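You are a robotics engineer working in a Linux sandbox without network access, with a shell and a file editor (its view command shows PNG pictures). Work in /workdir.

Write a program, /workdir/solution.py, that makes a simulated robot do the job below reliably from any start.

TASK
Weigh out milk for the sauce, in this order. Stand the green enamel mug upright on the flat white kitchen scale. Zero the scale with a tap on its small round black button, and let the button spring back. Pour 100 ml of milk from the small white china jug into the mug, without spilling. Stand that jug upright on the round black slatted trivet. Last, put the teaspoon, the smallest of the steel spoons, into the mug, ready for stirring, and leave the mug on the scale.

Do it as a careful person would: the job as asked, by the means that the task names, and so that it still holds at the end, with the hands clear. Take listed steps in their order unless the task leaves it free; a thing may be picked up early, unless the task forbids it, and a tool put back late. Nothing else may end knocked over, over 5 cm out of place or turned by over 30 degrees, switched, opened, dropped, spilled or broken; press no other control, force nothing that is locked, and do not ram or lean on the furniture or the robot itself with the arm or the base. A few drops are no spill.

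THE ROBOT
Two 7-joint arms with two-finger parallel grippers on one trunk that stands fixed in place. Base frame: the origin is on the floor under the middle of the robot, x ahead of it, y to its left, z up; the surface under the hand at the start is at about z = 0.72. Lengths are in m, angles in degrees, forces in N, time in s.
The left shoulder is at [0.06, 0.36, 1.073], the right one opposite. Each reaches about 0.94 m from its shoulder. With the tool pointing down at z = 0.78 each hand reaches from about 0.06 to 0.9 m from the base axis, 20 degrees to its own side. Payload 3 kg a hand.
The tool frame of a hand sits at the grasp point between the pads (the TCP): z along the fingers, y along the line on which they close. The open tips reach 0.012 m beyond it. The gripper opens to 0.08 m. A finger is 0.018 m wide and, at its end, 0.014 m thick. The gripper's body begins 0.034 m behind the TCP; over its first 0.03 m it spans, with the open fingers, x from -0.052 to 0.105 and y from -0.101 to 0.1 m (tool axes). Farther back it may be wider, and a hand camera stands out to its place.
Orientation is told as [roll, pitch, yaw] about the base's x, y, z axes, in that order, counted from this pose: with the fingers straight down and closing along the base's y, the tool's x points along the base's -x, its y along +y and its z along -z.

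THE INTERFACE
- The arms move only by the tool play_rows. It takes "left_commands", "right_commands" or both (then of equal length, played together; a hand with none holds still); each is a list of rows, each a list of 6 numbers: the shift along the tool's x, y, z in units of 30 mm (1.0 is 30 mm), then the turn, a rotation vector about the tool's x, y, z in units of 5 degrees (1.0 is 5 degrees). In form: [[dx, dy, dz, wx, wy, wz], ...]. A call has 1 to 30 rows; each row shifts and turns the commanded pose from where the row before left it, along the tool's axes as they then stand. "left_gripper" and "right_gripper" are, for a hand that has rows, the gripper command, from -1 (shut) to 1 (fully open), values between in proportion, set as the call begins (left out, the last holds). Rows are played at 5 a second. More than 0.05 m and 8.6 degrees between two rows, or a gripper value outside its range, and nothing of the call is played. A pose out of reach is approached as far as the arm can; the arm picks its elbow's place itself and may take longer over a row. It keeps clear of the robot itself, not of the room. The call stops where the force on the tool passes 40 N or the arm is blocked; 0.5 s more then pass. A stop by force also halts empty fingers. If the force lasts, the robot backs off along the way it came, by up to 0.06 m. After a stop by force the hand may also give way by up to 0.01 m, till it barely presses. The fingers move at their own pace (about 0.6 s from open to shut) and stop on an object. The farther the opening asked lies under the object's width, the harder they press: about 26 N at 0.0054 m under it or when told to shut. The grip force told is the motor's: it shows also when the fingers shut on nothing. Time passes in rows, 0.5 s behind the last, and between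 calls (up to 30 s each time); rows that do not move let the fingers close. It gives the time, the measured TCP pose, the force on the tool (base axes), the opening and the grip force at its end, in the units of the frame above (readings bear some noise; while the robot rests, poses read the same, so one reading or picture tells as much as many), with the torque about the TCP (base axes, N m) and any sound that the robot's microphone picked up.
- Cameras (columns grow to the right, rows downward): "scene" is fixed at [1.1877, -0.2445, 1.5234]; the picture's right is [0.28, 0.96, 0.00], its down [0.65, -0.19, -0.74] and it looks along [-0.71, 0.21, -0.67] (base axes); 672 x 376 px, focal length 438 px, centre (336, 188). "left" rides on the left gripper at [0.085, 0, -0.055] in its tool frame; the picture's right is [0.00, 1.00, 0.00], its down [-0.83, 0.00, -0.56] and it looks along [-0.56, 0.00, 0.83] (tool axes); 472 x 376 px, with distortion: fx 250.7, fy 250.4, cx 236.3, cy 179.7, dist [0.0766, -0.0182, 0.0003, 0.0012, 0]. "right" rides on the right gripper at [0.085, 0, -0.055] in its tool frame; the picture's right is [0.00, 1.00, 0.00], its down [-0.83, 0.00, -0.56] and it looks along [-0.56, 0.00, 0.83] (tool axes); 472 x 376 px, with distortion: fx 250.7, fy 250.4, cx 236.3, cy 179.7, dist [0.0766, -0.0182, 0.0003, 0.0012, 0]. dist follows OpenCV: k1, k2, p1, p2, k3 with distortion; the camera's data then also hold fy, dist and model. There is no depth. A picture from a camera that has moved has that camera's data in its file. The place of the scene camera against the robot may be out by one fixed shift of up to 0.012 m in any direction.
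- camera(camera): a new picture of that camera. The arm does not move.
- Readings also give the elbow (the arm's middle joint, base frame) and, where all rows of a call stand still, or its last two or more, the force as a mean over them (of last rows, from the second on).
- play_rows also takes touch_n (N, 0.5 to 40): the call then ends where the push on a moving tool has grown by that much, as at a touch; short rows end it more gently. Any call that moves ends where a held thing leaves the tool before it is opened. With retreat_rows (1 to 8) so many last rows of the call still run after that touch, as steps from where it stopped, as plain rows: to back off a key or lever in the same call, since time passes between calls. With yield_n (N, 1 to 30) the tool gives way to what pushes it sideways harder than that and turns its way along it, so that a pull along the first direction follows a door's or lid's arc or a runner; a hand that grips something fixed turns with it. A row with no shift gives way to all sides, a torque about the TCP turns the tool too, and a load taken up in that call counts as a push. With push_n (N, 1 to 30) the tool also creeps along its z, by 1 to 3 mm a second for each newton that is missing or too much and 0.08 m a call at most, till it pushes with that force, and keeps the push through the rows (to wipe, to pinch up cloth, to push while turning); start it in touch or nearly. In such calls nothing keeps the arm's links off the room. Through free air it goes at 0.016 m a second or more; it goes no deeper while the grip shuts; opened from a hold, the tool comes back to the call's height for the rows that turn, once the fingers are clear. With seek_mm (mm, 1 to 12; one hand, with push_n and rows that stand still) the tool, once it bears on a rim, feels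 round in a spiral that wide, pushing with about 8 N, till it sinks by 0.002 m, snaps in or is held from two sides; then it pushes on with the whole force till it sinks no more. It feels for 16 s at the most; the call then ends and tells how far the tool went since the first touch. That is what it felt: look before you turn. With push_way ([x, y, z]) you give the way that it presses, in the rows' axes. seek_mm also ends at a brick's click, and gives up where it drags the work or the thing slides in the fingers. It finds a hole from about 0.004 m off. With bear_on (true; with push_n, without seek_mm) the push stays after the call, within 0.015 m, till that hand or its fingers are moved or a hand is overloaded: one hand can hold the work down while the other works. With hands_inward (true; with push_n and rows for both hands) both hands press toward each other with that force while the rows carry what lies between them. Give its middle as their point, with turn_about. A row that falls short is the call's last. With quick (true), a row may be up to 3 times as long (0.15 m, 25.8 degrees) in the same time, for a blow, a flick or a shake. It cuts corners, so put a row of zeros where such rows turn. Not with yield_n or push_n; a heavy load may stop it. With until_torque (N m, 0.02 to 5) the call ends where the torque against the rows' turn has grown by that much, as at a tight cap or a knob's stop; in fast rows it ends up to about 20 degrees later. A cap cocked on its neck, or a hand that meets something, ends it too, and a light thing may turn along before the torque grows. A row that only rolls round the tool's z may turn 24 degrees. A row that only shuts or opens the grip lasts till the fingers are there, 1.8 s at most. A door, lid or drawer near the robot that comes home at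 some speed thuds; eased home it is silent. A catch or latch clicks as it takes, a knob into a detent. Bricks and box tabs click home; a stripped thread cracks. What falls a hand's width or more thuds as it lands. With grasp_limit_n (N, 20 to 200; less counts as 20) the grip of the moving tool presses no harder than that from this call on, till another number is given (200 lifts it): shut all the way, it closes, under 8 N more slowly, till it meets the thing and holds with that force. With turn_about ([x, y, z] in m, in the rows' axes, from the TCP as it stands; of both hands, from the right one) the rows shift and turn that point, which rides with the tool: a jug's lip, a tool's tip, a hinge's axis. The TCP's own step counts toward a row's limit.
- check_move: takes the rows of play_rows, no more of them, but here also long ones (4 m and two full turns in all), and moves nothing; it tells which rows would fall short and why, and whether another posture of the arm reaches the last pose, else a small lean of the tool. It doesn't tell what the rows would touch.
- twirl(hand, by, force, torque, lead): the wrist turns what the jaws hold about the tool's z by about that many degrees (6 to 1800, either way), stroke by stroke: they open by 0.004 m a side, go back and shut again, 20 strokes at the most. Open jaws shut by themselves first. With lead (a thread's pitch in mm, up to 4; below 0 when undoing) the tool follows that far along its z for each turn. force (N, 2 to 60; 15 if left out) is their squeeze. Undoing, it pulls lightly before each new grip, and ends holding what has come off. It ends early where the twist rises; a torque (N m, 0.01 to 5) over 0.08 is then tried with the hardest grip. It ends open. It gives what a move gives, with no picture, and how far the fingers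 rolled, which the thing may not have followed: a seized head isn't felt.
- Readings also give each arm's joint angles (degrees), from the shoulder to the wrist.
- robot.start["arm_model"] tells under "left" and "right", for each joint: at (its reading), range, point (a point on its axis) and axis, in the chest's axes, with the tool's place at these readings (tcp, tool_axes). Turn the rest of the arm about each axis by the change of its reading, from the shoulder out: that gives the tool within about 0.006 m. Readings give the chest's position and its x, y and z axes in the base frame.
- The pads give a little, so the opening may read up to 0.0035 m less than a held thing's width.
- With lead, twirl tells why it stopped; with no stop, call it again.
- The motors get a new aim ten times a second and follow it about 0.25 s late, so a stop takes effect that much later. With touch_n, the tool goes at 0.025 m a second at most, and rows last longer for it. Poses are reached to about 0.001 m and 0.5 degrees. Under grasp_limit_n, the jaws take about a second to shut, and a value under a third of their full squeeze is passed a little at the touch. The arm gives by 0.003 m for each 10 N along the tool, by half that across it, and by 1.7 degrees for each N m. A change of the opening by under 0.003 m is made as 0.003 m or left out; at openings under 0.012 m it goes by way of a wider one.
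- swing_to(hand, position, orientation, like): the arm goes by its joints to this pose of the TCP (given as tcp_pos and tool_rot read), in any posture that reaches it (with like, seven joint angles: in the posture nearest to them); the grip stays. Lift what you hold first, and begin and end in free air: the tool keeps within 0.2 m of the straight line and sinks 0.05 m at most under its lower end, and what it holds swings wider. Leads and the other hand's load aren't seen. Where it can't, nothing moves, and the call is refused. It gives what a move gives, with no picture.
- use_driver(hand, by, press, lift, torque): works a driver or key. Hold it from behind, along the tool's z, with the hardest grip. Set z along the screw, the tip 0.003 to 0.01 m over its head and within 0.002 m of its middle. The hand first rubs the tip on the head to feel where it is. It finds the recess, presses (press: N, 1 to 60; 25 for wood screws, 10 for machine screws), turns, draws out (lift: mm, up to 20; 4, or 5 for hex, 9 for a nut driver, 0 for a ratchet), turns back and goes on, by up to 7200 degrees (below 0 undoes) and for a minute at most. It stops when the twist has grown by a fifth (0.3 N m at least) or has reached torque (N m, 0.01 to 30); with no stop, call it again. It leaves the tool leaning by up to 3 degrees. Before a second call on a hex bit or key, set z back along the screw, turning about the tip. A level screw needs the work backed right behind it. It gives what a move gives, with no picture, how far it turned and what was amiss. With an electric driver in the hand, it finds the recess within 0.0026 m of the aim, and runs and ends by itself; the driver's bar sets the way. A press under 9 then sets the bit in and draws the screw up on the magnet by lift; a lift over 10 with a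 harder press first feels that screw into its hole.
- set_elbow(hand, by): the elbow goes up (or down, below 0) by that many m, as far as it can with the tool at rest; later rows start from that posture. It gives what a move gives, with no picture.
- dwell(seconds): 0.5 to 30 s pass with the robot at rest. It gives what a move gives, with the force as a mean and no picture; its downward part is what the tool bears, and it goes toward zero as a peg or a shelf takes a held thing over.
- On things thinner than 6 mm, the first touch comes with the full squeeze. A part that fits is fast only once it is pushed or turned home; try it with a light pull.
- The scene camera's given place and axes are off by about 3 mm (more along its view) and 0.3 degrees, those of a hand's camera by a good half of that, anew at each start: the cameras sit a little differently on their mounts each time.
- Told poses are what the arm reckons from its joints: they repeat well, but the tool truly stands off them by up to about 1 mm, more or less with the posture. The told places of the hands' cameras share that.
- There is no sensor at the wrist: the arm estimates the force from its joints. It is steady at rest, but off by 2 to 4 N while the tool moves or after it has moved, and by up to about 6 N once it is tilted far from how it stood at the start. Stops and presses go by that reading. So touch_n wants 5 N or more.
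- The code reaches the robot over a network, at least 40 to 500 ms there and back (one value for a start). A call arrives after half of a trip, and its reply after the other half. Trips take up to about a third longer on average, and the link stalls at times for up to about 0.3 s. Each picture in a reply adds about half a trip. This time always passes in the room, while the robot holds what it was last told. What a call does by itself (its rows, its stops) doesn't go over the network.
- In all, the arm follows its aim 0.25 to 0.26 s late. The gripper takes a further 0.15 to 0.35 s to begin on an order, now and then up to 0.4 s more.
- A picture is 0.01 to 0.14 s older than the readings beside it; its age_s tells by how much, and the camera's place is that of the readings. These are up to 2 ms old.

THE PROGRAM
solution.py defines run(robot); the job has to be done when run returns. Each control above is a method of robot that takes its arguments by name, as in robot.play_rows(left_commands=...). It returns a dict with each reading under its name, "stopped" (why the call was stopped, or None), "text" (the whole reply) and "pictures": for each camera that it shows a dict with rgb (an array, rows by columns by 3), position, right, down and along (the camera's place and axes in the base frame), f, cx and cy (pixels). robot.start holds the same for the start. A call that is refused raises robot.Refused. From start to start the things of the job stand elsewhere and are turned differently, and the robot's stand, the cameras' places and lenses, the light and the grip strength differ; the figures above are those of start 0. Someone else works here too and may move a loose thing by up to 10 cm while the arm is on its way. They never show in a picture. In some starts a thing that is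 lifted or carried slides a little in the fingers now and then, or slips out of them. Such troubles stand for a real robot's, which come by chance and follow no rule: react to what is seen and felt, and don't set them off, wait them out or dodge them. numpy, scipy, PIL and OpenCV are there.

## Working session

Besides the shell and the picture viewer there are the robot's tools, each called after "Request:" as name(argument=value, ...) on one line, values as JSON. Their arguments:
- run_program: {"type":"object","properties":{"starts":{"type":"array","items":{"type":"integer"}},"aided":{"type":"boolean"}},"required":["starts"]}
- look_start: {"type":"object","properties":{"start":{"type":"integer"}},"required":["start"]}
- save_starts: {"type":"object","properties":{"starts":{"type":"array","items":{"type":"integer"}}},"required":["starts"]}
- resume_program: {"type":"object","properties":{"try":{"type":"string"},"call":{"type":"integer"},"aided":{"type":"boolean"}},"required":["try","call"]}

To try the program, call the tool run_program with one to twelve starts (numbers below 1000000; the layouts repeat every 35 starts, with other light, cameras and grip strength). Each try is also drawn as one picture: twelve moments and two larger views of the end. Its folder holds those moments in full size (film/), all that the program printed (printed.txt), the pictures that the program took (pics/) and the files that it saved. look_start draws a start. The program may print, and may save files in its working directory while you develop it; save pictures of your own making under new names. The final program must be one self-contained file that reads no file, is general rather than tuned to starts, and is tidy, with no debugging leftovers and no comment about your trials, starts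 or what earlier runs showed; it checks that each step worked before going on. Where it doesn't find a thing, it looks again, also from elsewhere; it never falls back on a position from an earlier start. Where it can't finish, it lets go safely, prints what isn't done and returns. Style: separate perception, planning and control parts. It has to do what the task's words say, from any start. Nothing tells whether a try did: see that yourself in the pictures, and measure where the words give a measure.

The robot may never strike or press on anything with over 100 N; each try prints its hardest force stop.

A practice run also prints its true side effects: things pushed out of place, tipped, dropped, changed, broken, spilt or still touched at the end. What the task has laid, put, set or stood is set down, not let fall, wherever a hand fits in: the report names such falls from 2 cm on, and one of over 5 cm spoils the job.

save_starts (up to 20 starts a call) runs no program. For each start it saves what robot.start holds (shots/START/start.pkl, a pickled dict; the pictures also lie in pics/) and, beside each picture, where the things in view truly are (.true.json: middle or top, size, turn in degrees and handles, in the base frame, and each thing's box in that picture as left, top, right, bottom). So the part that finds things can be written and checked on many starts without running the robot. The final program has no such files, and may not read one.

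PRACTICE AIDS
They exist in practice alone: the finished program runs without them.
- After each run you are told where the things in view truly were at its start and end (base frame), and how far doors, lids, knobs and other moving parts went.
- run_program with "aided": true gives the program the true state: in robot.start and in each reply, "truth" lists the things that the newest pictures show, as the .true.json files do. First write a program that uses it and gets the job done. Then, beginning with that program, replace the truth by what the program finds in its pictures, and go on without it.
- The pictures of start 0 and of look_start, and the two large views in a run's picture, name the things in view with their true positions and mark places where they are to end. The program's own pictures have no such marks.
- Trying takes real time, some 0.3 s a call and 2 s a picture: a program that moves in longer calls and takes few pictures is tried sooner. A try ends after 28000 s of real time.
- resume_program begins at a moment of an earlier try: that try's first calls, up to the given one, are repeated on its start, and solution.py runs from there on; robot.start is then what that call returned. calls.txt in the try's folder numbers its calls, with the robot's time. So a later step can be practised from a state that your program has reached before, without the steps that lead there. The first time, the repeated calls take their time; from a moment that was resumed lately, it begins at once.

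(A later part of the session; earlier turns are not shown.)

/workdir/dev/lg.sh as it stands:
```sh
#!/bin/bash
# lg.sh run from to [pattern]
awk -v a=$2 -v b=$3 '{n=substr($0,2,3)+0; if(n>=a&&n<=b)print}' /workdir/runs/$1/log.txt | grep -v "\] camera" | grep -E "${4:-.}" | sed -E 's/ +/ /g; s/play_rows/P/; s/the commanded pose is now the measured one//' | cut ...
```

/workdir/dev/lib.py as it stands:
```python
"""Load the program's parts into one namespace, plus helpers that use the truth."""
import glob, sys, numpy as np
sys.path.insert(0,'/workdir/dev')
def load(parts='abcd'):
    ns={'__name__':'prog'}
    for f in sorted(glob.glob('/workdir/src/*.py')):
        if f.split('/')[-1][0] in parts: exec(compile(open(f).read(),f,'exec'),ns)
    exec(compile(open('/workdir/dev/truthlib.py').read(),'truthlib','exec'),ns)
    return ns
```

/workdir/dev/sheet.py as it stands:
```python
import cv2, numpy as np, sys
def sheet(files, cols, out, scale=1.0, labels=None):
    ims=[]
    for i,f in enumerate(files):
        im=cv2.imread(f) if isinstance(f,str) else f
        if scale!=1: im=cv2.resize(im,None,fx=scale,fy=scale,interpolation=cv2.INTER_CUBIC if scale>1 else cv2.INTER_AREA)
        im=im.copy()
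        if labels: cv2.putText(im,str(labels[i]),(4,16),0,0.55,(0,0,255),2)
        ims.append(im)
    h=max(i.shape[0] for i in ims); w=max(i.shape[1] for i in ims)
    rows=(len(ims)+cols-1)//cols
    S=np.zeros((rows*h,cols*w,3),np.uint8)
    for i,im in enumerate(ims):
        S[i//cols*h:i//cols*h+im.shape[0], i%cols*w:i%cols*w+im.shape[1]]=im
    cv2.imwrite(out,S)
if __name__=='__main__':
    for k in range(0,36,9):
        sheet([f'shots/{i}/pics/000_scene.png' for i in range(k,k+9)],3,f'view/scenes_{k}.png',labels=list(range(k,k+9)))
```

Request:
run_program(starts=[105,106,107,108,110,111,113,120,122,125,128,130], aided=true)

```text
start 105: the program ran to its end; ended at 556 s after 260 calls; force stops 0; side effects: none; picture: runs/026_start105/film.png
truly, at the start (base frame, m): enamel mug middle [0.486, 0.269, 0.76], turned -173.0 degrees; kitchen scale pan top [0.793, 0.095, 0.738], turned -90.0 degrees; kitchen scale tare button middle [0.689, 0.04, 0.739], slid to -0.0 (shut 0.0, open 0.002); milk jug middle [0.439, 0.046, 0.77], turned -140.0 degrees; trivet top [0.566, -0.355, 0.738], turned 111.0 degrees; teaspoon middle [0.486, 0.389, 0.727], turned -141.0 degrees; groundnut bowl middle [0.725, -0.1, 0.754], turned 180.0 degrees; mortar middle [0.875, -0.125, 0.765], turned 180.0 degrees; salt dish middle [0.835, -0.27, 0.743], turned 180.0 degrees; ladle middle [0.81, 0.35, 0.764], turned 180.0 degrees; kitchen scale middle [0.775, 0.095, 0.729], turned -90.0 degrees; trivet middle [0.566, -0.355, 0.729], turned 111.0 degrees; serving spoon middle [0.81, 0.25, 0.731], turned 180.0 degrees
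truly, at the end (base frame, m): enamel mug middle [0.775, 0.115, 0.778], turned 121.0 degrees; kitchen scale tare button middle [0.689, 0.04, 0.739], slid to -0.0 (shut 0.0, open 0.002); milk jug middle [0.577, -0.355, 0.788], turned 0.0 degrees; trivet top [0.566, -0.355, 0.738], turned 111.0 degrees; teaspoon middle [0.779, 0.088, 0.796], turned 96.0 degrees
truly, parts that move: kitchen scale tare button slides from 0 (shut) to 2 (open) mm: -0 at the start, -0 to -0 on the way, -0 at the end; dial turns from 0 (shut) to 355 (open) degrees: 0 at the start, 0 to 0 on the way, 0 at the end
[198] Trying again: the spoon slipped out.
[222] Trying again: the spoon did not go into the mug.
left: [] milk 102 t 556.0 calls 260 cpu 116

start 106: the program ran to its end; ended at 414 s after 204 calls; force stops 0; side effects: none; picture: runs/026_start106/film.png
truly, at the start (base frame, m): enamel mug middle [0.288, 0.118, 0.76], turned -169.0 degrees; kitchen scale pan top [0.643, 0.095, 0.738], turned -90.0 degrees; kitchen scale tare button middle [0.539, 0.04, 0.739], slid to -0.0 (shut 0.0, open 0.002); milk jug middle [0.317, -0.043, 0.77], turned 20.0 degrees; trivet top [0.367, -0.466, 0.738], turned 143.0 degrees; teaspoon middle [0.423, 0.247, 0.727], turned -112.0 degrees; groundnut bowl middle [0.575, -0.1, 0.754], turned 180.0 degrees; ladle middle [0.66, 0.35, 0.764], turned 180.0 degrees; mortar middle [0.725, -0.125, 0.765], turned 180.0 degrees; serving spoon middle [0.66, 0.25, 0.731], turned 180.0 degrees; salt dish middle [0.685, -0.27, 0.743], turned 180.0 degrees; kitchen scale middle [0.625, 0.095, 0.729], turned -90.0 degrees; bowl of boiled managu middle [0.655, -0.45, 0.76], turned 180.0 degrees; pestle middle [0.775, 0.08, 0.739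], turned -85.0 degrees; utensil crock middle [0.9, 0.22, 0.8], turned 180.0 degrees; trivet middle [0.367, -0.466, 0.729], turned 143.0 degrees
truly, at the end (base frame, m): enamel mug middle [0.631, 0.108, 0.778], turned 113.0 degrees; kitchen scale pan top [0.643, 0.095, 0.738], turned -90.0 degrees; kitchen scale tare button middle [0.539, 0.04, 0.739], slid to -0.0 (shut 0.0, open 0.002); milk jug middle [0.379, -0.476, 0.788], turned -40.0 degrees; trivet top [0.367, -0.466, 0.738], turned 143.0 degrees; teaspoon middle [0.626, 0.087, 0.794], turned 39.0 degrees; trivet middle [0.367, -0.466, 0.729], turned 143.0 degrees
truly, parts that move: kitchen scale tare button slides from 0 (shut) to 2 (open) mm: -0 at the start, -0 to -0 on the way, -0 at the end; dial turns from 0 (shut) to 355 (open) degrees: 0 at the start, 0 to 0 on the way, 0 at the end; front left ring knob turns from 0 (shut) to 160 (open) degrees: 0 at the start, 0 to 0 on the way, 0 at the end
[18] Trying again: the mug is not where it was.
left: [] milk 102 t 413.6 calls 204 cpu 92

start 107: the program ran to its end; ended at 493 s after 272 calls; force stops 0; side effects: none; picture: runs/026_start107/film.png
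truly, at the start (base frame, m): enamel mug middle [0.412, 0.072, 0.76], turned 117.0 degrees; kitchen scale pan top [0.743, 0.145, 0.738], turned -90.0 degrees; kitchen scale tare button middle [0.639, 0.09, 0.739], slid to -0.0 (shut 0.0, open 0.002); milk jug middle [0.367, -0.09, 0.77], turned -114.0 degrees; trivet top [0.447, -0.326, 0.738], turned 138.0 degrees; teaspoon middle [0.399, 0.33, 0.727], turned 122.0 degrees; trivet middle [0.447, -0.326, 0.729], turned 138.0 degrees; groundnut bowl middle [0.675, -0.05, 0.754], turned 180.0 degrees; salt dish middle [0.785, -0.22, 0.743], turned 180.0 degrees; bowl of boiled managu middle [0.755, -0.4, 0.76], turned 180.0 degrees; ladle middle [0.76, 0.4, 0.764], turned 180.0 degrees; serving spoon middle [0.76, 0.3, 0.731], turned 180.0 degrees; mortar middle [0.825, -0.075, 0.765], turned 180.0 degrees; kitchen scale middle [0.725, 0.145, 0.729], turned -90.0 degrees
truly, at the end (base frame, m): enamel mug middle [0.728, 0.155, 0.778], turned 122.0 degrees; kitchen scale pan top [0.743, 0.145, 0.738], turned -90.0 degrees; kitchen scale tare button middle [0.639, 0.09, 0.739], slid to -0.0 (shut 0.0, open 0.002); milk jug middle [0.466, -0.326, 0.788], turned 0.0 degrees; trivet top [0.447, -0.326, 0.738], turned 138.0 degrees; teaspoon middle [0.742, 0.129, 0.794], turned 121.0 degrees; trivet middle [0.447, -0.326, 0.729], turned 138.0 degrees
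truly, parts that move: kitchen scale tare button slides from 0 (shut) to 2 (open) mm: -0 at the start, -0 to -0 on the way, -0 at the end; dial turns from 0 (shut) to 355 (open) degrees: 0 at the start, 0 to 0 on the way, 0 at the end
[101] Trying again: the jug has to be taken anew.
[117] Trying again: the mug is not where it was.
[121] Trying again: the mug is not where it was.
left: [] milk 102 t 493.1 calls 272 cpu 119

start 108: the program ran to its end; ended at 256 s after 66 calls; force stops 0; side effects: none; picture: runs/026_start108/film.png
truly, at the start (base frame, m): enamel mug middle [0.507, 0.169, 0.76], turned -43.0 degrees; kitchen scale pan top [0.843, 0.045, 0.738], turned -90.0 degrees; kitchen scale tare button middle [0.739, -0.01, 0.739], slid to -0.0 (shut 0.0, open 0.002); milk jug middle [0.548, -0.135, 0.77], turned -133.0 degrees; trivet top [0.561, -0.372, 0.738], turned -139.0 degrees; teaspoon middle [0.595, 0.276, 0.727], turned -172.0 degrees; trivet middle [0.561, -0.372, 0.729], turned -139.0 degrees
truly, at the end (base frame, m): enamel mug middle [0.873, 0.031, 0.778], turned 100.0 degrees; kitchen scale pan top [0.843, 0.045, 0.738], turned -90.0 degrees; kitchen scale tare button middle [0.739, -0.01, 0.739], slid to -0.0 (shut 0.0, open 0.002); milk jug middle [0.548, -0.135, 0.77], turned -133.0 degrees; trivet top [0.561, -0.372, 0.738], turned -139.0 degrees; teaspoon middle [0.595, 0.276, 0.727], turned -172.0 degrees
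truly, parts that move: kitchen scale tare button slides from 0 (shut) to 2 (open) mm: -0 at the start, -0 to -0 on the way, -0 at the end; dial turns from 0 (shut) to 355 (open) degrees: 0 at the start, 0 to 0 on the way, 0 at the end
[48] Trying again: the mug is not where it was.
[52] Trying again: the mug is not where it was.
[56] Trying again: the mug is not where it was.
[60] Trying again: the mug is not where it was.
[64] Trying again: the mug is not where it was.
[64] Stopped: it went wrong too often. Not done: zero the scale; pour 100 ml of milk; stand the jug on the trivet; put the teaspoon into the mug; see that all is in place.
left: ['zero the scale', 'pour 100 ml of milk', 'stand the jug on the trivet', 'put the teaspoon into the mug', 'see that all is in place'] milk 0 t 256.3 calls 66 cpu 160

start 110: the program ran to its end; ended at 422 s after 214 calls; force stops 0; side effects: none; picture: runs/026_start110/film.png
truly, at the start (base frame, m): enamel mug middle [0.365, 0.213, 0.76], turned 144.0 degrees; kitchen scale pan top [0.643, 0.145, 0.738], turned -90.0 degrees; kitchen scale tare button middle [0.539, 0.09, 0.739], slid to -0.0 (shut 0.0, open 0.002); milk jug middle [0.492, -0.208, 0.77], turned 19.0 degrees; trivet top [0.391, -0.453, 0.738], turned 115.0 degrees; teaspoon middle [0.462, 0.369, 0.727], turned -93.0 degrees; ladle middle [0.66, 0.4, 0.764], turned 180.0 degrees; serving spoon middle [0.66, 0.3, 0.731], turned 180.0 degrees; groundnut bowl middle [0.575, -0.05, 0.754], turned 180.0 degrees; kitchen scale middle [0.625, 0.145, 0.729], turned -90.0 degrees; mortar middle [0.725, -0.075, 0.765], turned 180.0 degrees; utensil crock middle [0.9, 0.27, 0.8], turned 180.0 degrees; salt dish middle [0.685, -0.22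, 0.743], turned 180.0 degrees; pestle middle [0.775, 0.13, 0.739], turned -85.0 degrees
truly, at the end (base frame, m): enamel mug middle [0.628, 0.158, 0.778], turned 123.0 degrees; kitchen scale pan top [0.643, 0.145, 0.738], turned -90.0 degrees; kitchen scale tare button middle [0.539, 0.09, 0.739], slid to -0.0 (shut 0.0, open 0.002); milk jug middle [0.388, -0.47, 0.788], turned -100.0 degrees; trivet top [0.391, -0.453, 0.738], turned 115.0 degrees; teaspoon middle [0.643, 0.159, 0.795], turned -143.0 degrees; trivet middle [0.391, -0.453, 0.729], turned 115.0 degrees; ladle middle [0.66, 0.4, 0.764], turned 180.0 degrees
truly, parts that move: kitchen scale tare button slides from 0 (shut) to 2 (open) mm: -0 at the start, -0 to -0 on the way, -0 at the end; dial turns from 0 (shut) to 355 (open) degrees: 0 at the start, 0 to 0 on the way, 0 at the end; front left ring knob turns from 0 (shut) to 160 (open) degrees: 0 at the start, 0 to 0 on the way, 0 at the end; back left ring knob turns from 0 (shut) to 160 (open) degrees: 0 at the start, 0 to 0 on the way, 0 at the end
[180] Trying again: the spoon is not where it was.
left: [] milk 102 t 422.0 calls 214 cpu 107

start 111: the program ran to its end; ended at 461 s after 241 calls; force stops 0; side effects: none; picture: runs/026_start111/film.png
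truly, at the start (base frame, m): enamel mug middle [0.266, 0.133, 0.76], turned -99.0 degrees; kitchen scale pan top [0.643, 0.195, 0.738], turned -90.0 degrees; kitchen scale tare button middle [0.539, 0.14, 0.739], slid to -0.0 (shut 0.0, open 0.002); milk jug middle [0.413, 0.049, 0.77], turned -94.0 degrees; trivet top [0.38, -0.248, 0.738], turned -176.0 degrees; teaspoon middle [0.274, 0.546, 0.727], turned 74.0 degrees; groundnut bowl middle [0.575, 0.0, 0.754], turned 180.0 degrees; mortar middle [0.725, -0.025, 0.765], turned 180.0 degrees; kitchen scale middle [0.625, 0.195, 0.729], turned -90.0 degrees; ladle middle [0.66, 0.45, 0.764], turned 180.0 degrees; salt dish middle [0.685, -0.17, 0.743], turned 180.0 degrees
truly, at the end (base frame, m): enamel mug middle [0.628, 0.215, 0.778], turned 128.0 degrees; kitchen scale pan top [0.643, 0.195, 0.738], turned -90.0 degrees; kitchen scale tare button middle [0.539, 0.14, 0.739], slid to -0.0 (shut 0.0, open 0.002); milk jug middle [0.393, -0.259, 0.788], turned -39.0 degrees; teaspoon middle [0.631, 0.186, 0.798], turned 78.0 degrees; ladle middle [0.66, 0.45, 0.764], turned 180.0 degrees; trivet middle [0.38, -0.248, 0.729], turned -176.0 degrees; front left ring knob middle [0.567, -0.605, 0.767], turned to 0.0 degrees (shut 0.0, open 160.0)
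truly, parts that move: kitchen scale tare button slides from 0 (shut) to 2 (open) mm: -0 at the start, -0 to -0 on the way, -0 at the end; front left ring knob turns from 0 (shut) to 160 (open) degrees: 0 at the start, 0 to 0 on the way, 0 at the end; dial turns from 0 (shut) to 355 (open) degrees: 0 at the start, 0 to 0 on the way, 0 at the end
[30] Trying again: the mug is not where it was.
[204] Trying again: the spoon slipped out.
left: [] milk 103 t 460.8 calls 241 cpu 139

start 113: the program ran to its end; ended at 392 s after 213 calls; force stops 0; side effects: none; picture: runs/026_start113/film.png
truly, at the start (base frame, m): enamel mug middle [0.492, 0.074, 0.76], turned 74.0 degrees; kitchen scale pan top [0.843, 0.045, 0.738], turned -90.0 degrees; kitchen scale tare button middle [0.739, -0.01, 0.739], slid to -0.0 (shut 0.0, open 0.002); milk jug middle [0.582, -0.145, 0.77], turned -112.0 degrees; trivet top [0.509, -0.458, 0.738], turned 116.0 degrees; teaspoon middle [0.555, 0.336, 0.727], turned 156.0 degrees; groundnut bowl middle [0.775, -0.15, 0.754], turned 180.0 degrees; ladle middle [0.86, 0.3, 0.764], turned 180.0 degrees
truly, at the end (base frame, m): enamel mug middle [0.81, 0.067, 0.778], turned 121.0 degrees; kitchen scale pan top [0.843, 0.045, 0.738], turned -90.0 degrees; kitchen scale tare button middle [0.739, -0.01, 0.739], slid to -0.0 (shut 0.0, open 0.002); milk jug middle [0.523, -0.457, 0.788], turned 0.0 degrees; teaspoon middle [0.831, 0.049, 0.794], turned 160.0 degrees; trivet middle [0.509, -0.458, 0.729], turned 116.0 degrees
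truly, parts that move: kitchen scale tare button slides from 0 (shut) to 2 (open) mm: -0 at the start, -0 to -0 on the way, -0 at the end; dial turns from 0 (shut) to 355 (open) degrees: 0 at the start, 0 to 0 on the way, 0 at the end
left: [] milk 103 t 391.6 calls 213 cpu 115

start 120: the program ran to its end; ended at 788 s after 337 calls; force stops 0; side effects: none; picture: runs/026_start120/film.png
truly, at the start (base frame, m): enamel mug middle [0.348, 0.216, 0.76], turned -93.0 degrees; kitchen scale pan top [0.693, 0.195, 0.738], turned -90.0 degrees; kitchen scale tare button middle [0.589, 0.14, 0.739], slid to -0.0 (shut 0.0, open 0.002); milk jug middle [0.372, -0.246, 0.77], turned -76.0 degrees; trivet top [0.484, -0.43, 0.738], turned 7.0 degrees; teaspoon middle [0.326, 0.473, 0.727], turned 82.0 degrees; ladle middle [0.71, 0.45, 0.764], turned 180.0 degrees; groundnut bowl middle [0.625, 0.0, 0.754], turned 180.0 degrees; serving spoon middle [0.71, 0.35, 0.731], turned 180.0 degrees
truly, at the end (base frame, m): enamel mug middle [0.679, 0.208, 0.778], turned 122.0 degrees; kitchen scale pan top [0.693, 0.195, 0.738], turned -90.0 degrees; kitchen scale tare button middle [0.589, 0.14, 0.739], slid to -0.0 (shut 0.0, open 0.002); milk jug middle [0.498, -0.431, 0.788], turned 1.0 degrees; teaspoon middle [0.504, 0.078, 0.727], turned 66.0 degrees; trivet middle [0.484, -0.43, 0.729], turned 7.0 degrees
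truly, parts that move: kitchen scale tare button slides from 0 (shut) to 2 (open) mm: -0 at the start, -0 to -0 on the way, -0 at the end; dial turns from 0 (shut) to 355 (open) degrees: 0 at the start, 0 to 0 on the way, 0 at the end; front left ring knob turns from 0 (shut) to 160 (open) degrees: 0 at the start, 0 to 0 on the way, 0 at the end
[48] Trying again: the scale is not in view.
[56] Trying again: the mug is not where it was.
[60] Trying again: the mug is not where it was.
[233] Trying again: the fingers missed the spoon.
[241] Trying again: the spoon is not in view.
[305] Trying again: the spoon slipped out.
[321] Trying again: the fingers missed the spoon.
[335] Trying again: the fingers missed the spoon.
[335] Stopped: it went wrong too often. Not done: put the teaspoon into the mug; see that all is in place.
left: ['put the teaspoon into the mug', 'see that all is in place'] milk 103 t 787.3 calls 337 cpu 220

start 122: the program ran to its end; ended at 745 s after 331 calls; force stops 0; side effects: none; picture: runs/026_start122/film.png
truly, at the start (base frame, m): enamel mug middle [0.378, 0.078, 0.76], turned -83.0 degrees; kitchen scale pan top [0.643, 0.095, 0.738], turned -90.0 degrees; kitchen scale tare button middle [0.539, 0.04, 0.739], slid to -0.0 (shut 0.0, open 0.002); milk jug middle [0.347, -0.165, 0.77], turned 80.0 degrees; trivet top [0.408, -0.505, 0.738], turned -70.0 degrees; teaspoon middle [0.375, 0.417, 0.727], turned -7.0 degrees; groundnut bowl middle [0.575, -0.1, 0.754], turned 180.0 degrees; mortar middle [0.725, -0.125, 0.765], turned 180.0 degrees; salt dish middle [0.685, -0.27, 0.743], turned 180.0 degrees; bowl of boiled managu middle [0.655, -0.45, 0.76], turned 180.0 degrees; ladle middle [0.66, 0.35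, 0.764], turned 180.0 degrees; serving spoon middle [0.66, 0.25, 0.731], turned 180.0 degrees; kitchen scale middle [0.625, 0.095, 0.729], turned -90.0 degrees; utensil crock middle [0.9, 0.22, 0.8], turned 180.0 degrees
truly, at the end (base frame, m): enamel mug middle [0.635, 0.11, 0.778], turned 120.0 degrees; kitchen scale pan top [0.643, 0.095, 0.738], turned -90.0 degrees; kitchen scale tare button middle [0.539, 0.04, 0.739], slid to -0.0 (shut 0.0, open 0.002); milk jug middle [0.419, -0.515, 0.788], turned -40.0 degrees; trivet top [0.408, -0.505, 0.738], turned -70.0 degrees; teaspoon middle [0.634, 0.084, 0.797], turned 44.0 degrees; trivet middle [0.408, -0.505, 0.729], turned -70.0 degrees
truly, parts that move: kitchen scale tare button slides from 0 (shut) to 2 (open) mm: -0 at the start, -0 to -0 on the way, -0 at the end; dial turns from 0 (shut) to 355 (open) degrees: 0 at the start, 0 to 0 on the way, 0 at the end; front left ring knob turns from 0 (shut) to 160 (open) degrees: 0 at the start, 0 to 0 on the way, 0 at the end
[74] Trying again: the jug has to be taken anew.
[229] Trying again: the spoon slipped out.
[251] Trying again: the spoon slipped out.
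[274] Trying again: the spoon slipped out.
[295] Trying again: the spoon slipped out.
left: [] milk 103 t 744.4 calls 331 cpu 131

start 125: the program ran to its end; ended at 631 s after 276 calls; force stops 0; side effects: none; picture: runs/026_start125/film.png
truly, at the start (base frame, m): enamel mug middle [0.415, 0.244, 0.76], turned 168.0 degrees; kitchen scale pan top [0.793, 0.095, 0.738], turned -90.0 degrees; kitchen scale tare button middle [0.689, 0.04, 0.739], slid to -0.0 (shut 0.0, open 0.002); milk jug middle [0.707, -0.256, 0.77], turned -89.0 degrees; trivet top [0.454, -0.417, 0.738], turned -3.0 degrees; teaspoon middle [0.487, 0.358, 0.727], turned 155.0 degrees; groundnut bowl middle [0.725, -0.1, 0.754], turned 180.0 degrees; mortar middle [0.875, -0.125, 0.765], turned 180.0 degrees; salt dish middle [0.835, -0.27, 0.743], turned 180.0 degrees; ladle middle [0.81, 0.35, 0.764], turned 180.0 degrees; kitchen scale middle [0.775, 0.095, 0.729], turned -90.0 degrees
truly, at the end (base frame, m): enamel mug middle [0.777, 0.107, 0.778], turned 121.0 degrees; kitchen scale pan top [0.793, 0.095, 0.738], turned -90.0 degrees; kitchen scale tare button middle [0.689, 0.04, 0.739], slid to -0.0 (shut 0.0, open 0.002); milk jug middle [0.467, -0.419, 0.788], turned 0.0 degrees; trivet top [0.454, -0.417, 0.738], turned -3.0 degrees; teaspoon middle [0.797, 0.083, 0.795], turned 140.0 degrees; trivet middle [0.454, -0.417, 0.729], turned -3.0 degrees
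truly, parts that move: kitchen scale tare button slides from 0 (shut) to 2 (open) mm: -0 at the start, -0 to -0 on the way, -0 at the end; dial turns from 0 (shut) to 355 (open) degrees: 0 at the start, 0 to 0 on the way, 0 at the end; front left ring knob turns from 0 (shut) to 160 (open) degrees: 0 at the start, 0 to 0 on the way, 0 at the end
[51] Trying again: the mug is not where it was.
[58] Trying again: the mug is not where it was.
[62] Trying again: the mug is not where it was.
left: [] milk 103 t 630.4 calls 276 cpu 140

start 128: the program ran to its end; ended at 383 s after 207 calls; force stops 0; side effects: none; picture: runs/026_start128/film.png
truly, at the start (base frame, m): enamel mug middle [0.383, 0.238, 0.76], turned 105.0 degrees; kitchen scale pan top [0.643, 0.195, 0.738], turned -90.0 degrees; kitchen scale tare button middle [0.539, 0.14, 0.739], slid to -0.0 (shut 0.0, open 0.002); milk jug middle [0.428, -0.22, 0.77], turned 161.0 degrees; trivet top [0.385, -0.414, 0.738], turned 38.0 degrees; teaspoon middle [0.378, 0.458, 0.727], turned 5.0 degrees; groundnut bowl middle [0.575, 0.0, 0.754], turned 180.0 degrees; ladle middle [0.66, 0.45, 0.764], turned 180.0 degrees; serving spoon middle [0.66, 0.35, 0.731], turned 180.0 degrees; kitchen scale middle [0.625, 0.195, 0.729], turned -90.0 degrees
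truly, at the end (base frame, m): enamel mug middle [0.63, 0.207, 0.778], turned 117.0 degrees; kitchen scale pan top [0.643, 0.195, 0.738], turned -90.0 degrees; kitchen scale tare button middle [0.539, 0.14, 0.739], slid to -0.0 (shut 0.0, open 0.002); milk jug middle [0.398, -0.425, 0.788], turned -40.0 degrees; trivet top [0.385, -0.414, 0.738], turned 38.0 degrees; teaspoon middle [0.62, 0.19, 0.796], turned 19.0 degrees; trivet middle [0.385, -0.414, 0.729], turned 38.0 degrees; ladle middle [0.66, 0.45, 0.764], turned 180.0 degrees; front left ring knob middle [0.567, -0.605, 0.767], turned to 0.0 degrees (shut 0.0, open 160.0)
truly, parts that move: kitchen scale tare button slides from 0 (shut) to 2 (open) mm: -0 at the start, -0 to -0 on the way, -0 at the end; front left ring knob turns from 0 (shut) to 160 (open) degrees: 0 at the start, 0 to 0 on the way, 0 at the end; dial turns from 0 (shut) to 355 (open) degrees: 0 at the start, 0 to 0 on the way, 0 at the end; back left ring knob turns from 0 (shut) to 160 (open) degrees: 0 at the start, 0 to 0 on the way, 0 at the end
left: [] milk 103 t 383.4 calls 207 cpu 107

start 130: the program ran to its end; ended at 437 s after 193 calls; force stops 0; side effects: none; picture: runs/026_start130/film.png
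truly, at the start (base frame, m): enamel mug middle [0.344, 0.096, 0.76], turned -28.0 degrees; kitchen scale pan top [0.643, 0.195, 0.738], turned -90.0 degrees; kitchen scale tare button middle [0.539, 0.14, 0.739], slid to -0.0 (shut 0.0, open 0.002); milk jug middle [0.294, -0.169, 0.77], turned -168.0 degrees; trivet top [0.318, -0.333, 0.738], turned -178.0 degrees; teaspoon middle [0.288, 0.536, 0.727], turned 0.0 degrees; groundnut bowl middle [0.575, 0.0, 0.754], turned 180.0 degrees; ladle middle [0.66, 0.45, 0.764], turned 180.0 degrees; serving spoon middle [0.66, 0.35, 0.731], turned 180.0 degrees; mortar middle [0.725, -0.025, 0.765], turned 180.0 degrees; kitchen scale middle [0.625, 0.195, 0.729], turned -90.0 degrees; trivet middle [0.318, -0.333, 0.729], turned -178.0 degrees; salt dish middle [0.685, -0.17, 0.743], turned 180.0 degrees
truly, at the end (base frame, m): enamel mug middle [0.629, 0.209, 0.778], turned 119.0 degrees; kitchen scale pan top [0.643, 0.195, 0.738], turned -90.0 degrees; kitchen scale tare button middle [0.539, 0.14, 0.739], slid to -0.0 (shut 0.0, open 0.002); milk jug middle [0.318, -0.155, 0.77], turned 12.0 degrees; trivet top [0.318, -0.333, 0.738], turned -178.0 degrees; teaspoon middle [0.288, 0.536, 0.727], turned 0.0 degrees; trivet middle [0.318, -0.333, 0.729], turned -178.0 degrees; ladle middle [0.66, 0.45, 0.764], turned 180.0 degrees
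truly, parts that move: kitchen scale tare button slides from 0 (shut) to 2 (open) mm: -0 at the start, -0 to -0 on the way, -0 at the end; front left ring knob turns from 0 (shut) to 160 (open) degrees: 0 at the start, 0 to 0 on the way, 0 at the end; dial turns from 0 (shut) to 355 (open) degrees: 0 at the start, 0 to 0 on the way, 0 at the end
[49] Trying again: the mug is not in view.
[191] Trying again: the arms find no way there.
[191] Trying again: the arms find no way there.
[191] Trying again: the arms find no way there.
[191] Trying again: the arms find no way there.
[191] Trying again: the arms find no way there.
[191] Stopped: it went wrong too often. Not done: stand the jug on the trivet; put the teaspoon into the mug; see that all is in place.
left: ['stand the jug on the trivet', 'put the teaspoon into the mug', 'see that all is in place'] milk 103 t 436.4 calls 193 cpu 231
```

```bash
cd /workdir; W=210 dev/lg.sh 026_start108 24 66
```

```text
[ 24 71.4] HOLD mug 0.52 [ 0.0184 0.0344 0.0703 -0. -1.4432 -30. ] err [ 1. -0.1 -4.6] [0.6 1.3 3.2] tilt 1
[ 25 74.3] P left 7 {} -> [0.7787, 0.0645, 0.827, 0.0, 0.0, 74.3] w 0.003 g 44.9 F [-1.1, 0.1, 0.0] q [18, 61, 6, 60, -7, 60, 99] 
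[ 26 74.3] HOLD mug 0.46 [ 0.0184 0.0344 0.0703 -0. -1.4432 -30. ] err [ 1.1 1.2 -4.3] [0.7 1.2 3.3] tilt 1
[ 27 74.3] INPLACE scale True [0.85 0.44 0.44] err [2. 1.6 0. ] [ 0. 0. -0.4] tilt 0
[ 28 77.8] P left 5 {'touch_n': 8} -> [0.7783, 0.0648, 0.8139, 0.0, 0.0, 74.3] w 0.003 g 45.0 F [0.7, 1.1, 0.1] q [19, 62, 6, 59, -7, 59, 99] 
[ 29 80.8] P left 16 {'touch_n': 6} -> [0.7792, 0.0638, 0.8029, -0.4, 0.2, 74.2] w 0.003 g 44.9 F [-0.4, 0.4, 1.8] q [19, 63, 6, 59, -6, 58, 99] STOP stopped in row 12 (left hand): the force on the tool changed
[ 29 80.8] move short [ 0.0002 -0.0013 0.0099 -0.4 0.2 -0.4041]
[ 30 82.7] P left 4 {'left_gripper': 0.0} -> [0.7783, 0.0644, 0.803, 0.1, 0.0, 74.2] w 0.04 g 0.1 F [-0.4, -0.6, 1.4] q [19, 63, 6, 58, -6, 58, 99] 
[ 31 85.8] P left 12 {} -> [0.7793, 0.0639, 0.9031, 0.1, 0.0, 74.2] w 0.04 g 0.1 F [0.9, -0.5, 0.7] q [19, 55, 6, 59, -6, 66, 99] 
[ 32 85.8] SEE mug 0.57 [ 0.8145 0.0536 0.738 0. -0. 99.9516] err [-0.5 0.3 0. ] [ 0. 0. -1.] tilt 0
[ 33 88.7] P left 7 {} -> [0.7452, 0.0776, 0.9999, 0.0, 0.0, 74.2] w 0.04 g 0.1 F [-0.4, 0.8, 1.2] q [18, 40, 6, 71, -4, 70, 99] 
[ 34 91.5] swing_to left 0 {} -> [0.7423, 0.0741, 0.9994, 0.0, -5.7, -23.1] w 0.04 g 0.1 F [-0.2, -0.8, -0.6] q [-7, 43, 42, 79, -31, 64, 15] 
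[ 34 91.5] PLAN left 0.0 of 6 [ -9. 44. 45. 79. -33. 65. 16.]
[ 35 93.2] P left 5 {'left_gripper': 1.0} -> [0.748, 0.0716, 0.9004, 0.0, -5.7, -22.5] w 0.0799 g 0.3 F [-0.4, -0.7, 2.2] q [-5, 50, 37, 80, -34, 55, 17] 
[ 36 93.2] SEE scale 0.8 [ 0.8262 0.0455 0.72 0. -0. -0.1676] err [1.2 0.5 0. ] [ 0. 0. -0.2] tilt 0
[ 36 93.2] SEE mug 0.67 [ 0.8132 0.0547 0.738 0. -0. 98.8373] err [-1.8 1.5 0. ] [ 0. 0. -2.2] tilt 0
[ 36 93.2] READ None
[ 37 96.5] P left 7 {} -> [0.7427, 0.074, 1.0003, 0.0, -5.8, -22.4] w 0.0799 g 0.1 F [-0.2, -1.4, 1.4] q [-7, 42, 42, 79, -30, 64, 16] 
[ 38 98.7] swing_to left 0 {} -> [0.7242, 0.0342, 0.9995, 0.0, -5.7, 22.2] w 0.0799 g 0.0 F [-0.2, 1.7, 0.5] q [-14, 58, 69, 74, -59, 80, 74] 
[ 38 98.7] PLAN left 0.6 of 4 [-15. 61. 73. 73. -63. 82. 75.]
[ 39 100.4] P left 5 {'left_gripper': 1.0} -> [0.748, 0.0224, 0.9004, 0.1, -5.7, 22.1] w 0.0799 g 0.1 F [-0.1, -0.2, 2.2] q [-8, 67, 62, 68, -63, 74, 73] 
[ 40 100.4] SEE scale 0.81 [ 0.8258 0.0455 0.72 0. -0. -0.0074] err [0.8 0.5 0. ] [ 0. 0. -0.] tilt 0
[ 40 100.4] SEE mug 0.7 [ 0.8129 0.0538 0.738 0. -0. 97.9581] err [-2.2 0.5 0. ] [ 0. 0. -3.] tilt 0
[ 40 100.4] READ 140
[ 40 100.4] PRINT Done: stand the mug on the scale
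[ 41 103.7] P left 7 {} -> [0.7247, 0.0341, 1.0003, 0.0, -5.8, 22.1] w 0.0799 g 0.1 F [1.4, 0.7, 0.2] q [-14, 58, 68, 74, -58, 79, 74] 
[ 42 105.2] swing_to left 0 {} -> [0.714, 0.0423, 1.0, 0.1, -17.8, 2.1] w 0.0799 g 0.0 F [1.0, 1.1, 1.1] q [-22, 51, 68, 91, -65, 63, 62] 
[ 42 105.2] PLAN left 0.9 of 6 [-22. 50. 67. 91. -64. 63. 62.]
[ 43 106.8] P left 5 {'left_gripper': 1.0} -> [0.7152, 0.0419, 0.8997, 0.1, -17.7, 2.2] w 0.0799 g 0.1 F [0.4, 1.8, 3.1] q [-19, 57, 60, 92, -72, 56, 67] 
[ 44 106.8] SEE scale 0.68 [ 0.8285 0.0459 0.72 0. -0. 0.2141] err [3.5 0.9 0. ] [0. 0. 0.2] tilt 0
[ 44 106.8] SEE mug 0.74 [ 0.8126 0.0545 0.738 0. -0. 96.9539] err [-2.4 1.2 0. ] [ 0. 0. -4.] tilt 0
[ 44 106.8] READ 140
[ 45 112.3] P left 7 {} -> [0.7152, 0.0422, 1.0003, 0.1, -17.7, 2.1] w 0.0799 g 0.0 F [0.2, 0.5, 1.5] q [-22, 50, 67, 90, -65, 63, 62] 
[ 46 115.7] swing_to left 0 {} -> [0.7123, 0.0115, 0.9999, 17.9, 13.9, -100.0] w 0.0799 g 0.1 F [0.7, 0.5, 0.9] q [5, 37, 35, 86, -48, 59, -46] 
[ 46 115.7] PLAN left 8.4 of 79 [ 4. 38. 37. 85. -49. 60. -45.]
[ 47 117.6] P left 6 {'left_gripper': -1.0} -> [0.7473, -0.0076, 0.8553, 18.1, 14.1, -100.2] w 0.0 g 34.6 F [-1.1, -0.1, 3.2] q [12, 55, 28, 74, -54, 52, -42] 
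[ 48 117.6] SEE scale 0.66 [ 0.8252 0.0454 0.72 0. -0. 0.1773] err [0.2 0.4 0. ] [0. 0. 0.2] tilt 0
[ 48 117.6] INPLACE mug False [0.05 0.52 0.58] err [-63.1 39.3 0. ] [ 0. 0. -3.] tilt 0
[ 48 117.6] SEE mug 0.65 [ 0.8734 0.0169 0.738 0. -0. 96.8315] err [-2.4 1.6 0. ] [ 0. 0. -3.2] tilt 0
[ 48 117.6] PRINT Trying again: the mug is not where it was.
[ 49 150.2] P left 8 {} -> [0.7121, 0.0106, 1.0, 18.1, 14.0, -100.2] w 0.0 g 35.1 F [-0.4, -0.6, 1.8] q [5, 37, 35, 86, -48, 59, -46] 
[ 50 152.9] swing_to left 0 {} -> [0.7301, 0.0468, 1.0002, 0.1, -33.1, -53.1] w 0.0 g 34.9 F [0.3, -0.9, 1.1] q [12, 27, 14, 102, 24, 24, -50] 
[ 50 152.9] PLAN left 7.4 of 76 [ -0.019 0.034 0.07 0. -33. 210. ] [ 13. 27. 13. 102. 25. 25. -51.]
[ 51 154.8] P left 6 {'left_gripper': 0.0} -> [0.842, -0.0073, 0.9079, -0.1, -32.9, -53.4] w 0.04 g 0.1 F [-2.2, 1.4, 2.7] q [18, 60, 9, 60, 17, 34, -44] 
[ 52 154.8] SEE mug 0.52 [ 0.8738 0.017 0.738 0. -0. -11.9754] err [-1.9 1.7 0. ] [ 0. 0. -112.] tilt 0
[ 52 154.8] PRINT Trying again: the mug is not where it was.
[ 53 182.4] P left 11 {} -> [0.7303, 0.046, 1.0001, 0.0, -33.0, -53.3] w 0.04 g 0.1 F [-1.0, -1.5, 3.4] q [11, 28, 15, 102, 24, 24, -50] 
[ 54 184.8] swing_to left 0 {} -> [0.7511, 0.096, 1.0001, -0.4, 33.2, -162.5] w 0.04 g 0.0 F [-0.1, 1.0, 1.3] q [33, 28, -11, 98, -32, 32, -114] 
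[ 54 184.8] PLAN left 9.8 of 55 [ -0.019 0.034 0.07 0. 33. 210. ] [ 35. 28. -13. 99. -30. 32. -115.]
[ 55 186.6] P left 6 {'left_gripper': 0.0} -> [0.8624, 0.055, 0.908, 0.4, 32.6, -161.4] w 0.04 g 0.1 F [-0.8, 0.5, 1.9] q [27, 60, -6, 56, -25, 41, -121] 
[ 56 186.6] SEE mug 0.61 [ 0.8758 0.016 0.738 0. -0. 100.6546] err [-0. 0.8 0. ] [0. 0. 0.7] tilt 0
[ 56 186.6] PRINT Trying again: the mug is not where it was.
[ 57 213.9] P left 10 {} -> [0.7515, 0.096, 0.9997, 0.5, 32.8, -161.4] w 0.04 g 0.1 F [-0.3, -0.4, 0.9] q [32, 28, -11, 98, -31, 32, -114] 
[ 58 216.4] swing_to left 0 {} -> [0.7298, 0.046, 0.9995, 0.0, -33.2, -49.2] w 0.04 g 0.1 F [-1.3, 0.5, 2.2] q [11, 27, 15, 103, 20, 22, -44] 
[ 58 216.4] PLAN left 11.6 of 72 [ -0.019 0.034 0.07 0. -33. 210. ] [ 12. 27. 14. 103. 21. 22. -44.]
[ 59 218.3] P left 6 {'left_gripper': 0.0} -> [0.8456, -0.0096, 0.9089, 0.0, -32.8, -49.5] w 0.04 g 0.0 F [-1.9, 0.2, 2.7] q [18, 60, 10, 59, 12, 32, -38] 
[ 60 218.3] SEE mug 0.56 [ 0.8742 0.0168 0.738 0. -0. -24.0245] err [-1.6 1.6 0. ] [ 0. 0. -124.] tilt 0
[ 60 218.3] PRINT Trying again: the mug is not where it was.
[ 61 245.2] P left 11 {} -> [0.7296, 0.044, 1.0006, 0.0, -32.9, -49.5] w 0.04 g 0.2 F [-1.1, 0.0, 2.0] q [11, 27, 16, 103, 19, 22, -43] 
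[ 62 248.3] swing_to left 0 {} -> [0.7528, 0.0993, 0.9999, 0.1, -33.1, 5.8] w 0.04 g 0.1 F [0.1, 0.1, 1.6] q [30, 27, -10, 102, -27, 24, 50] 
[ 62 248.3] PLAN left 10.0 of 47 [ -0.019 0.034 0.07 0. -33. 30. ] [ 29. 27. -8. 102. -28. 24. 51.]
[ 63 250.1] P left 6 {'left_gripper': 0.0} -> [0.8702, 0.0561, 0.9079, -0.1, -32.7, 6.1] w 0.04 g 0.0 F [-1.7, -0.5, 0.9] q [25, 60, -5, 59, -20, 34, 43] 
[ 64 250.1] SEE mug 0.64 [ 0.8743 0.0164 0.738 0. -0. 97.9343] err [-1.5 1.1 0. ] [ 0. 0. -2.1] tilt 0
[ 64 250.1] PRINT Trying again: the mug is not where it was.
[ 64 250.1] PRINT Stopped: it went wrong too often. Not done: zero the scale; pour 100 ml of milk; stand the jug on the trivet; put the teaspoon into the mug; see that all is in place.
[ 65 253.7] P left 11 {} -> [0.7529, 0.0997, 1.0003, -0.2, -32.9, 6.1] w 0.04 g 0.0 F [-1.2, -1.1, -0.8] q [30, 27, -10, 102, -26, 24, 50] 
[ 66 256.3] swing_to left 0 {} -> [0.3597, 0.4494, 1.1299, -20.0, 13.7, -0.1] w 0.04 g 0.1 F [0.0, 1.7, 1.1] q [-7, -32, -15, 139, 7, 92, -17] 
```

```bash
cd /workdir/dev; python runlib.py 3 026_start108:48,52,56,52m,60m,64; cd ..; W=210 dev/lg.sh 026_start120 40 70 "SEE|INPLACE|PRINT|PLAN|READ"; echo; W=210 dev/lg.sh 026_start125 40 70 "SEE|INPLACE|PRINT|PLAN|READ"; echo;  W=210 dev/lg.sh 026_start107 90 130 "SEE|INPLACE|PRINT|PLAN|READ|HOLD"
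```

```text
[ 40 107.8] SEE scale 0.79 [ 0.6762 0.195 0.72 0. -0. -0.2986] err [1.2 0. 0. ] [ 0. 0. -0.3] tilt 0
[ 40 107.8] SEE mug 0.66 [ 0.6863 0.1881 0.738 0. -0. 109.9899] err [-1.9 0.8 0. ] [ 0. 0. -3.] tilt 0
[ 40 107.8] READ 140
[ 40 107.8] PRINT Done: stand the mug on the scale
[ 42 114.8] PLAN left 0.9 of 12 [-16. -2. 26. 137. 19. 31. -45.]
[ 44 116.7] SEE scale 0.78 [ 0.6775 0.1937 0.72 0. -0. -0.5184] err [ 2.5 -1.3 0. ] [ 0. 0. -0.5] tilt 0
[ 44 116.7] SEE mug 0.63 [ 0.6875 0.1885 0.738 0. -0. 113.1619] err [-0.7 1.3 0. ] [0. 0. 0.2] tilt 0
[ 44 116.7] READ 140
[ 46 122.8] PLAN left 2.2 of 79 [-42. 8. 65. 131. -17. 28. -75.]
[ 48 124.9] SEE scale 0.42 [ 0.6763 0.194 0.72 0. -0. -0.2432] err [ 1.3 -1. 0. ] [ 0. 0. -0.2] tilt 0
[ 48 124.9] PRINT Trying again: the scale is not in view.
[ 50 133.1] PLAN left 0.0 of 12 [ -8. 42. 35. 71. -19. 97. 11.]
[ 52 134.6] SEE scale 0.8 [ 0.6751 0.1952 0.72 0. -0. -0.2308] err [0.1 0.2 0. ] [ 0. 0. -0.2] tilt 0
[ 54 140.5] PLAN left 0.9 of 12 [-16. -3. 26. 137. 20. 31. -46.]
[ 56 142.2] SEE scale 0.72 [ 0.6774 0.1938 0.72 0. -0. -0.6112] err [ 2.4 -1.2 0. ] [ 0. 0. -0.6] tilt 0
[ 56 142.2] SEE mug 0.46 [ 0.6366 0.1936 0.738 0. -0. 1.0699] err [-1.4 1.4 0. ] [ 0. 0. -110.9] tilt 0
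[ 56 142.2] PRINT Trying again: the mug is not where it was.
[ 58 154.5] PLAN left 3.2 of 35 [ -0. -0.039 0.064 0. 0. 180. ] [ -25. 22. 49. 109. -19. 58. -147.]
[ 60 156.3] SEE mug 0.53 [ 0.6383 0.192 0.738 0. -0. 113.0725] err [ 0.3 -0.2 0. ] [0. 0. 1.1] tilt 0
[ 60 156.3] PRINT Trying again: the mug is not where it was.
[ 62 167.6] PLAN left 2.5 of 51 [ -0.034 -0.02 0.064 0. 0. 300. ] [-15. 24. 37. 103. -16. 59. 81.]
[ 64 169.3] SEE mug 0.43 [ 0.6377 0.1926 0.738 0. -0. 111.057 ] err [-0.3 0.5 0. ] [ 0. 0. -0.9] tilt 0
[ 66 176.4] SEE mug 0.44 [ 0.6373 0.1917 0.738 0. -0. 110.8627] err [-0.7 -0.5 0. ] [ 0. 0. -1.1] tilt 0

[ 40 116.3] PLAN left 0.6 of 7 [-22. 50. 66. 87. -52. 73. 76.]
[ 42 118.2] SEE scale 0.81 [ 0.777 0.0942 0.72 0. -0. -0.462 ] err [ 2. -0.8 0. ] [ 0. 0. -0.5] tilt 0
[ 42 118.2] SEE mug 0.67 [ 0.7853 0.0926 0.738 0. -0. 109.5189] err [-1. 0.3 0. ] [ 0. 0. -3.5] tilt 0
[ 42 118.2] READ 140
[ 42 118.2] PRINT Done: stand the mug on the scale
[ 44 125.5] PLAN left 0.9 of 9 [-16. 21. 34. 111. -4. 36. -28.]
[ 46 127.4] SEE scale 0.79 [ 0.7773 0.0917 0.72 0. -0. -0.8836] err [ 2.3 -3.3 0. ] [ 0. 0. -0.9] tilt 0
[ 46 127.4] SEE mug 0.6 [ 0.7858 0.0921 0.738 0. -0. 113.5092] err [-0.5 -0.1 0. ] [0. 0. 0.5] tilt 0
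[ 46 127.4] READ 140
[ 49 138.0] PLAN right 1.3 of 78 [ 2. 44. 47. 80. -52. 69. -1.]
[ 51 140.2] SEE scale 0.86 [ 0.7759 0.0941 0.72 0. -0. 0.0164] err [ 0.9 -0.9 0. ] [0. 0. 0.] tilt 0
[ 51 140.2] INPLACE mug False [0.22 0.7 0.38] err [27.3 13.8 0. ] [ 0. 0. -0.5] tilt 0
[ 51 140.2] SEE mug 0.5 [ 0.7564 0.0764 0.738 0. -0. 1.8112] err [-2.1 -2. 0. ] [ 0. 0. -112.2] tilt 0
[ 51 140.2] PRINT Trying again: the mug is not where it was.
[ 54 158.0] PLAN left 3.1 of 18 [ 0. 0.039 0.064 0. 0. 180. ] [ -17. 55. 61. 70. -46. 79. -139.]
[ 56 160.0] SEE mug 0.45 [ 0.7586 0.0785 0.738 0. -0. 1.7923] err [0. 0.1 0. ] [ 0. 0. -112.2] tilt 0
[ 58 167.2] SEE mug 0.45 [ 0.7583 0.0787 0.738 0. -0. -132.7297] err [-0.2 0.3 0. ] [ 0. 0. 113.3] tilt 0
[ 58 167.2] PRINT Trying again: the mug is not where it was.
[ 60 183.4] PLAN left 3.1 of 22 [ 0.02 0.034 0.064 0. 0. 150. ] [ 7. 42. 26. 71. -18. 71. 50.]
[ 62 185.4] SEE mug 0.48 [ 0.7587 0.0788 0.738 0. -0. 97.4818] err [0.2 0.4 0. ] [ 0. 0. -16.5] tilt 0
[ 62 185.4] PRINT Trying again: the mug is not where it was.
[ 64 198.2] PLAN left 2.4 of 40 [ 0. 0.039 0.064 0. 0. 180. ] [-16. 51. 60. 77. -44. 76. -38.]
[ 66 200.2] SEE mug 0.53 [ 0.759 0.0786 0.738 0. -0. 112.9981] err [0.5 0.2 0. ] [ 0. 0. -1.] tilt 0
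[ 68 203.5] SEE mug 0.51 [ 0.7585 0.0791 0.738 0. -0. 113.0535] err [-0. 0.7 0. ] [ 0. 0. -0.9] tilt 0

[ 91 203.3] SEE jug 0.92 [ 0.4204 -0.1203 0.72 0. -0. 120.0989] err [0.1 0.5 0. ] [0. 0. 0.1] tilt 0
[ 93 205.5] SEE jug 0.89 [ 0.4197 -0.1197 0.72 0. -0. 119.9149] err [-0.5 1.1 0. ] [ 0. 0. -0.1] tilt 0
[ 96 210.2] HOLD jug 0.78 [-0.0007 0. 0.0857 0. -0.0769 -0. ] err [-0.8 0.3 0.8] [ 0.1 0.3 -0.2] tilt 0
[ 98 212.2] HOLD jug 0.93 [-0.0007 0. 0.0857 0. -0.0769 -0. ] err [-0.7 0. 0.4] [ 0.2 0.3 -0.2] tilt 0
[101 223.4] HOLD jug 0.62 [ 0.0037 0.0025 0.1066 -5.2001 3.6481 11.1874] err [ 1.9 -6. -2.1] [6.2 4.6 0.5] tilt 7
[101 223.4] PRINT Trying again: the jug has to be taken anew.
[103 226.1] HOLD jug 0.73 [ 0.0037 0.0025 0.1066 -5.2001 3.6481 11.1874] err [ 2.4 -4.5 -2.3] [ 6.2 4.6 -0.5] tilt 7
[106 234.8] HOLD jug 1.03 [ 0.0037 0.0025 0.1066 -5.2001 3.6481 11.1874] err [-1. 1.4 -0.3] [ 0.4 0.1 -0.2] tilt 0
[108 236.1] HOLD jug 1.02 [ 0.0037 0.0025 0.1066 -5.2001 3.6481 11.1874] err [-1.2 0.9 0.5] [ 0.4 0.1 -0.2] tilt 0
[113 246.1] SEE jug 0.89 [ 0.4208 -0.1203 0.72 0. -0. 164.7355] err [-0.3 0.1 0. ] [ 0. 0. -0.3] tilt 0
[115 251.1] PLAN left 0.9 of 12 [-19. 9. 33. 125. 7. 32. -36.]
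[117 252.7] SEE scale 0.82 [ 0.7256 0.1428 0.72 0. -0. -0.4155] err [ 0.6 -2.2 0. ] [ 0. 0. -0.4] tilt 0
[117 252.7] SEE mug 0.69 [ 0.8025 0.1428 0.738 0. -0. 167.8497] err [-3.4 2.1 0. ] [ 0. 0. 43.8] tilt 0
[117 252.7] PRINT Trying again: the mug is not where it was.
[119 261.9] PLAN left 2.6 of 40 [ -0. -0.039 0.064 0. 0. 180. ] [-13. 46. 41. 70. -30. 74. 15.]
[121 263.5] SEE mug 0.58 [ 0.8043 0.1417 0.738 0. -0. 123.2412] err [-1.6 0.9 0. ] [ 0. 0. -0.8] tilt 0
[121 263.5] PRINT Trying again: the mug is not where it was.
[123 269.0] PLAN left 2.3 of 53 [ 0. 0.039 0.064 0. 0. 180. ] [-10. 48. 46. 70. -33. 75. -23.]
[125 270.6] SEE mug 0.63 [ 0.804 0.1417 0.738 0. -0. 123.1926] err [-2. 1. 0.] [ 0. 0. -0.8] tilt 0
[127 273.0] SEE mug 0.64 [ 0.8035 0.1422 0.738 0. -0. 123.3872] err [-2.4 1.5 0. ] [ 0. 0. -0.6] tilt 0
[130 277.9] HOLD mug 0.54 [ 0.0025 0.039 0.0699 0. -2.1069 180. ] err [-0.3 0.4 -6.4] [-0.1 -1.9 -1.6] tilt 0
```

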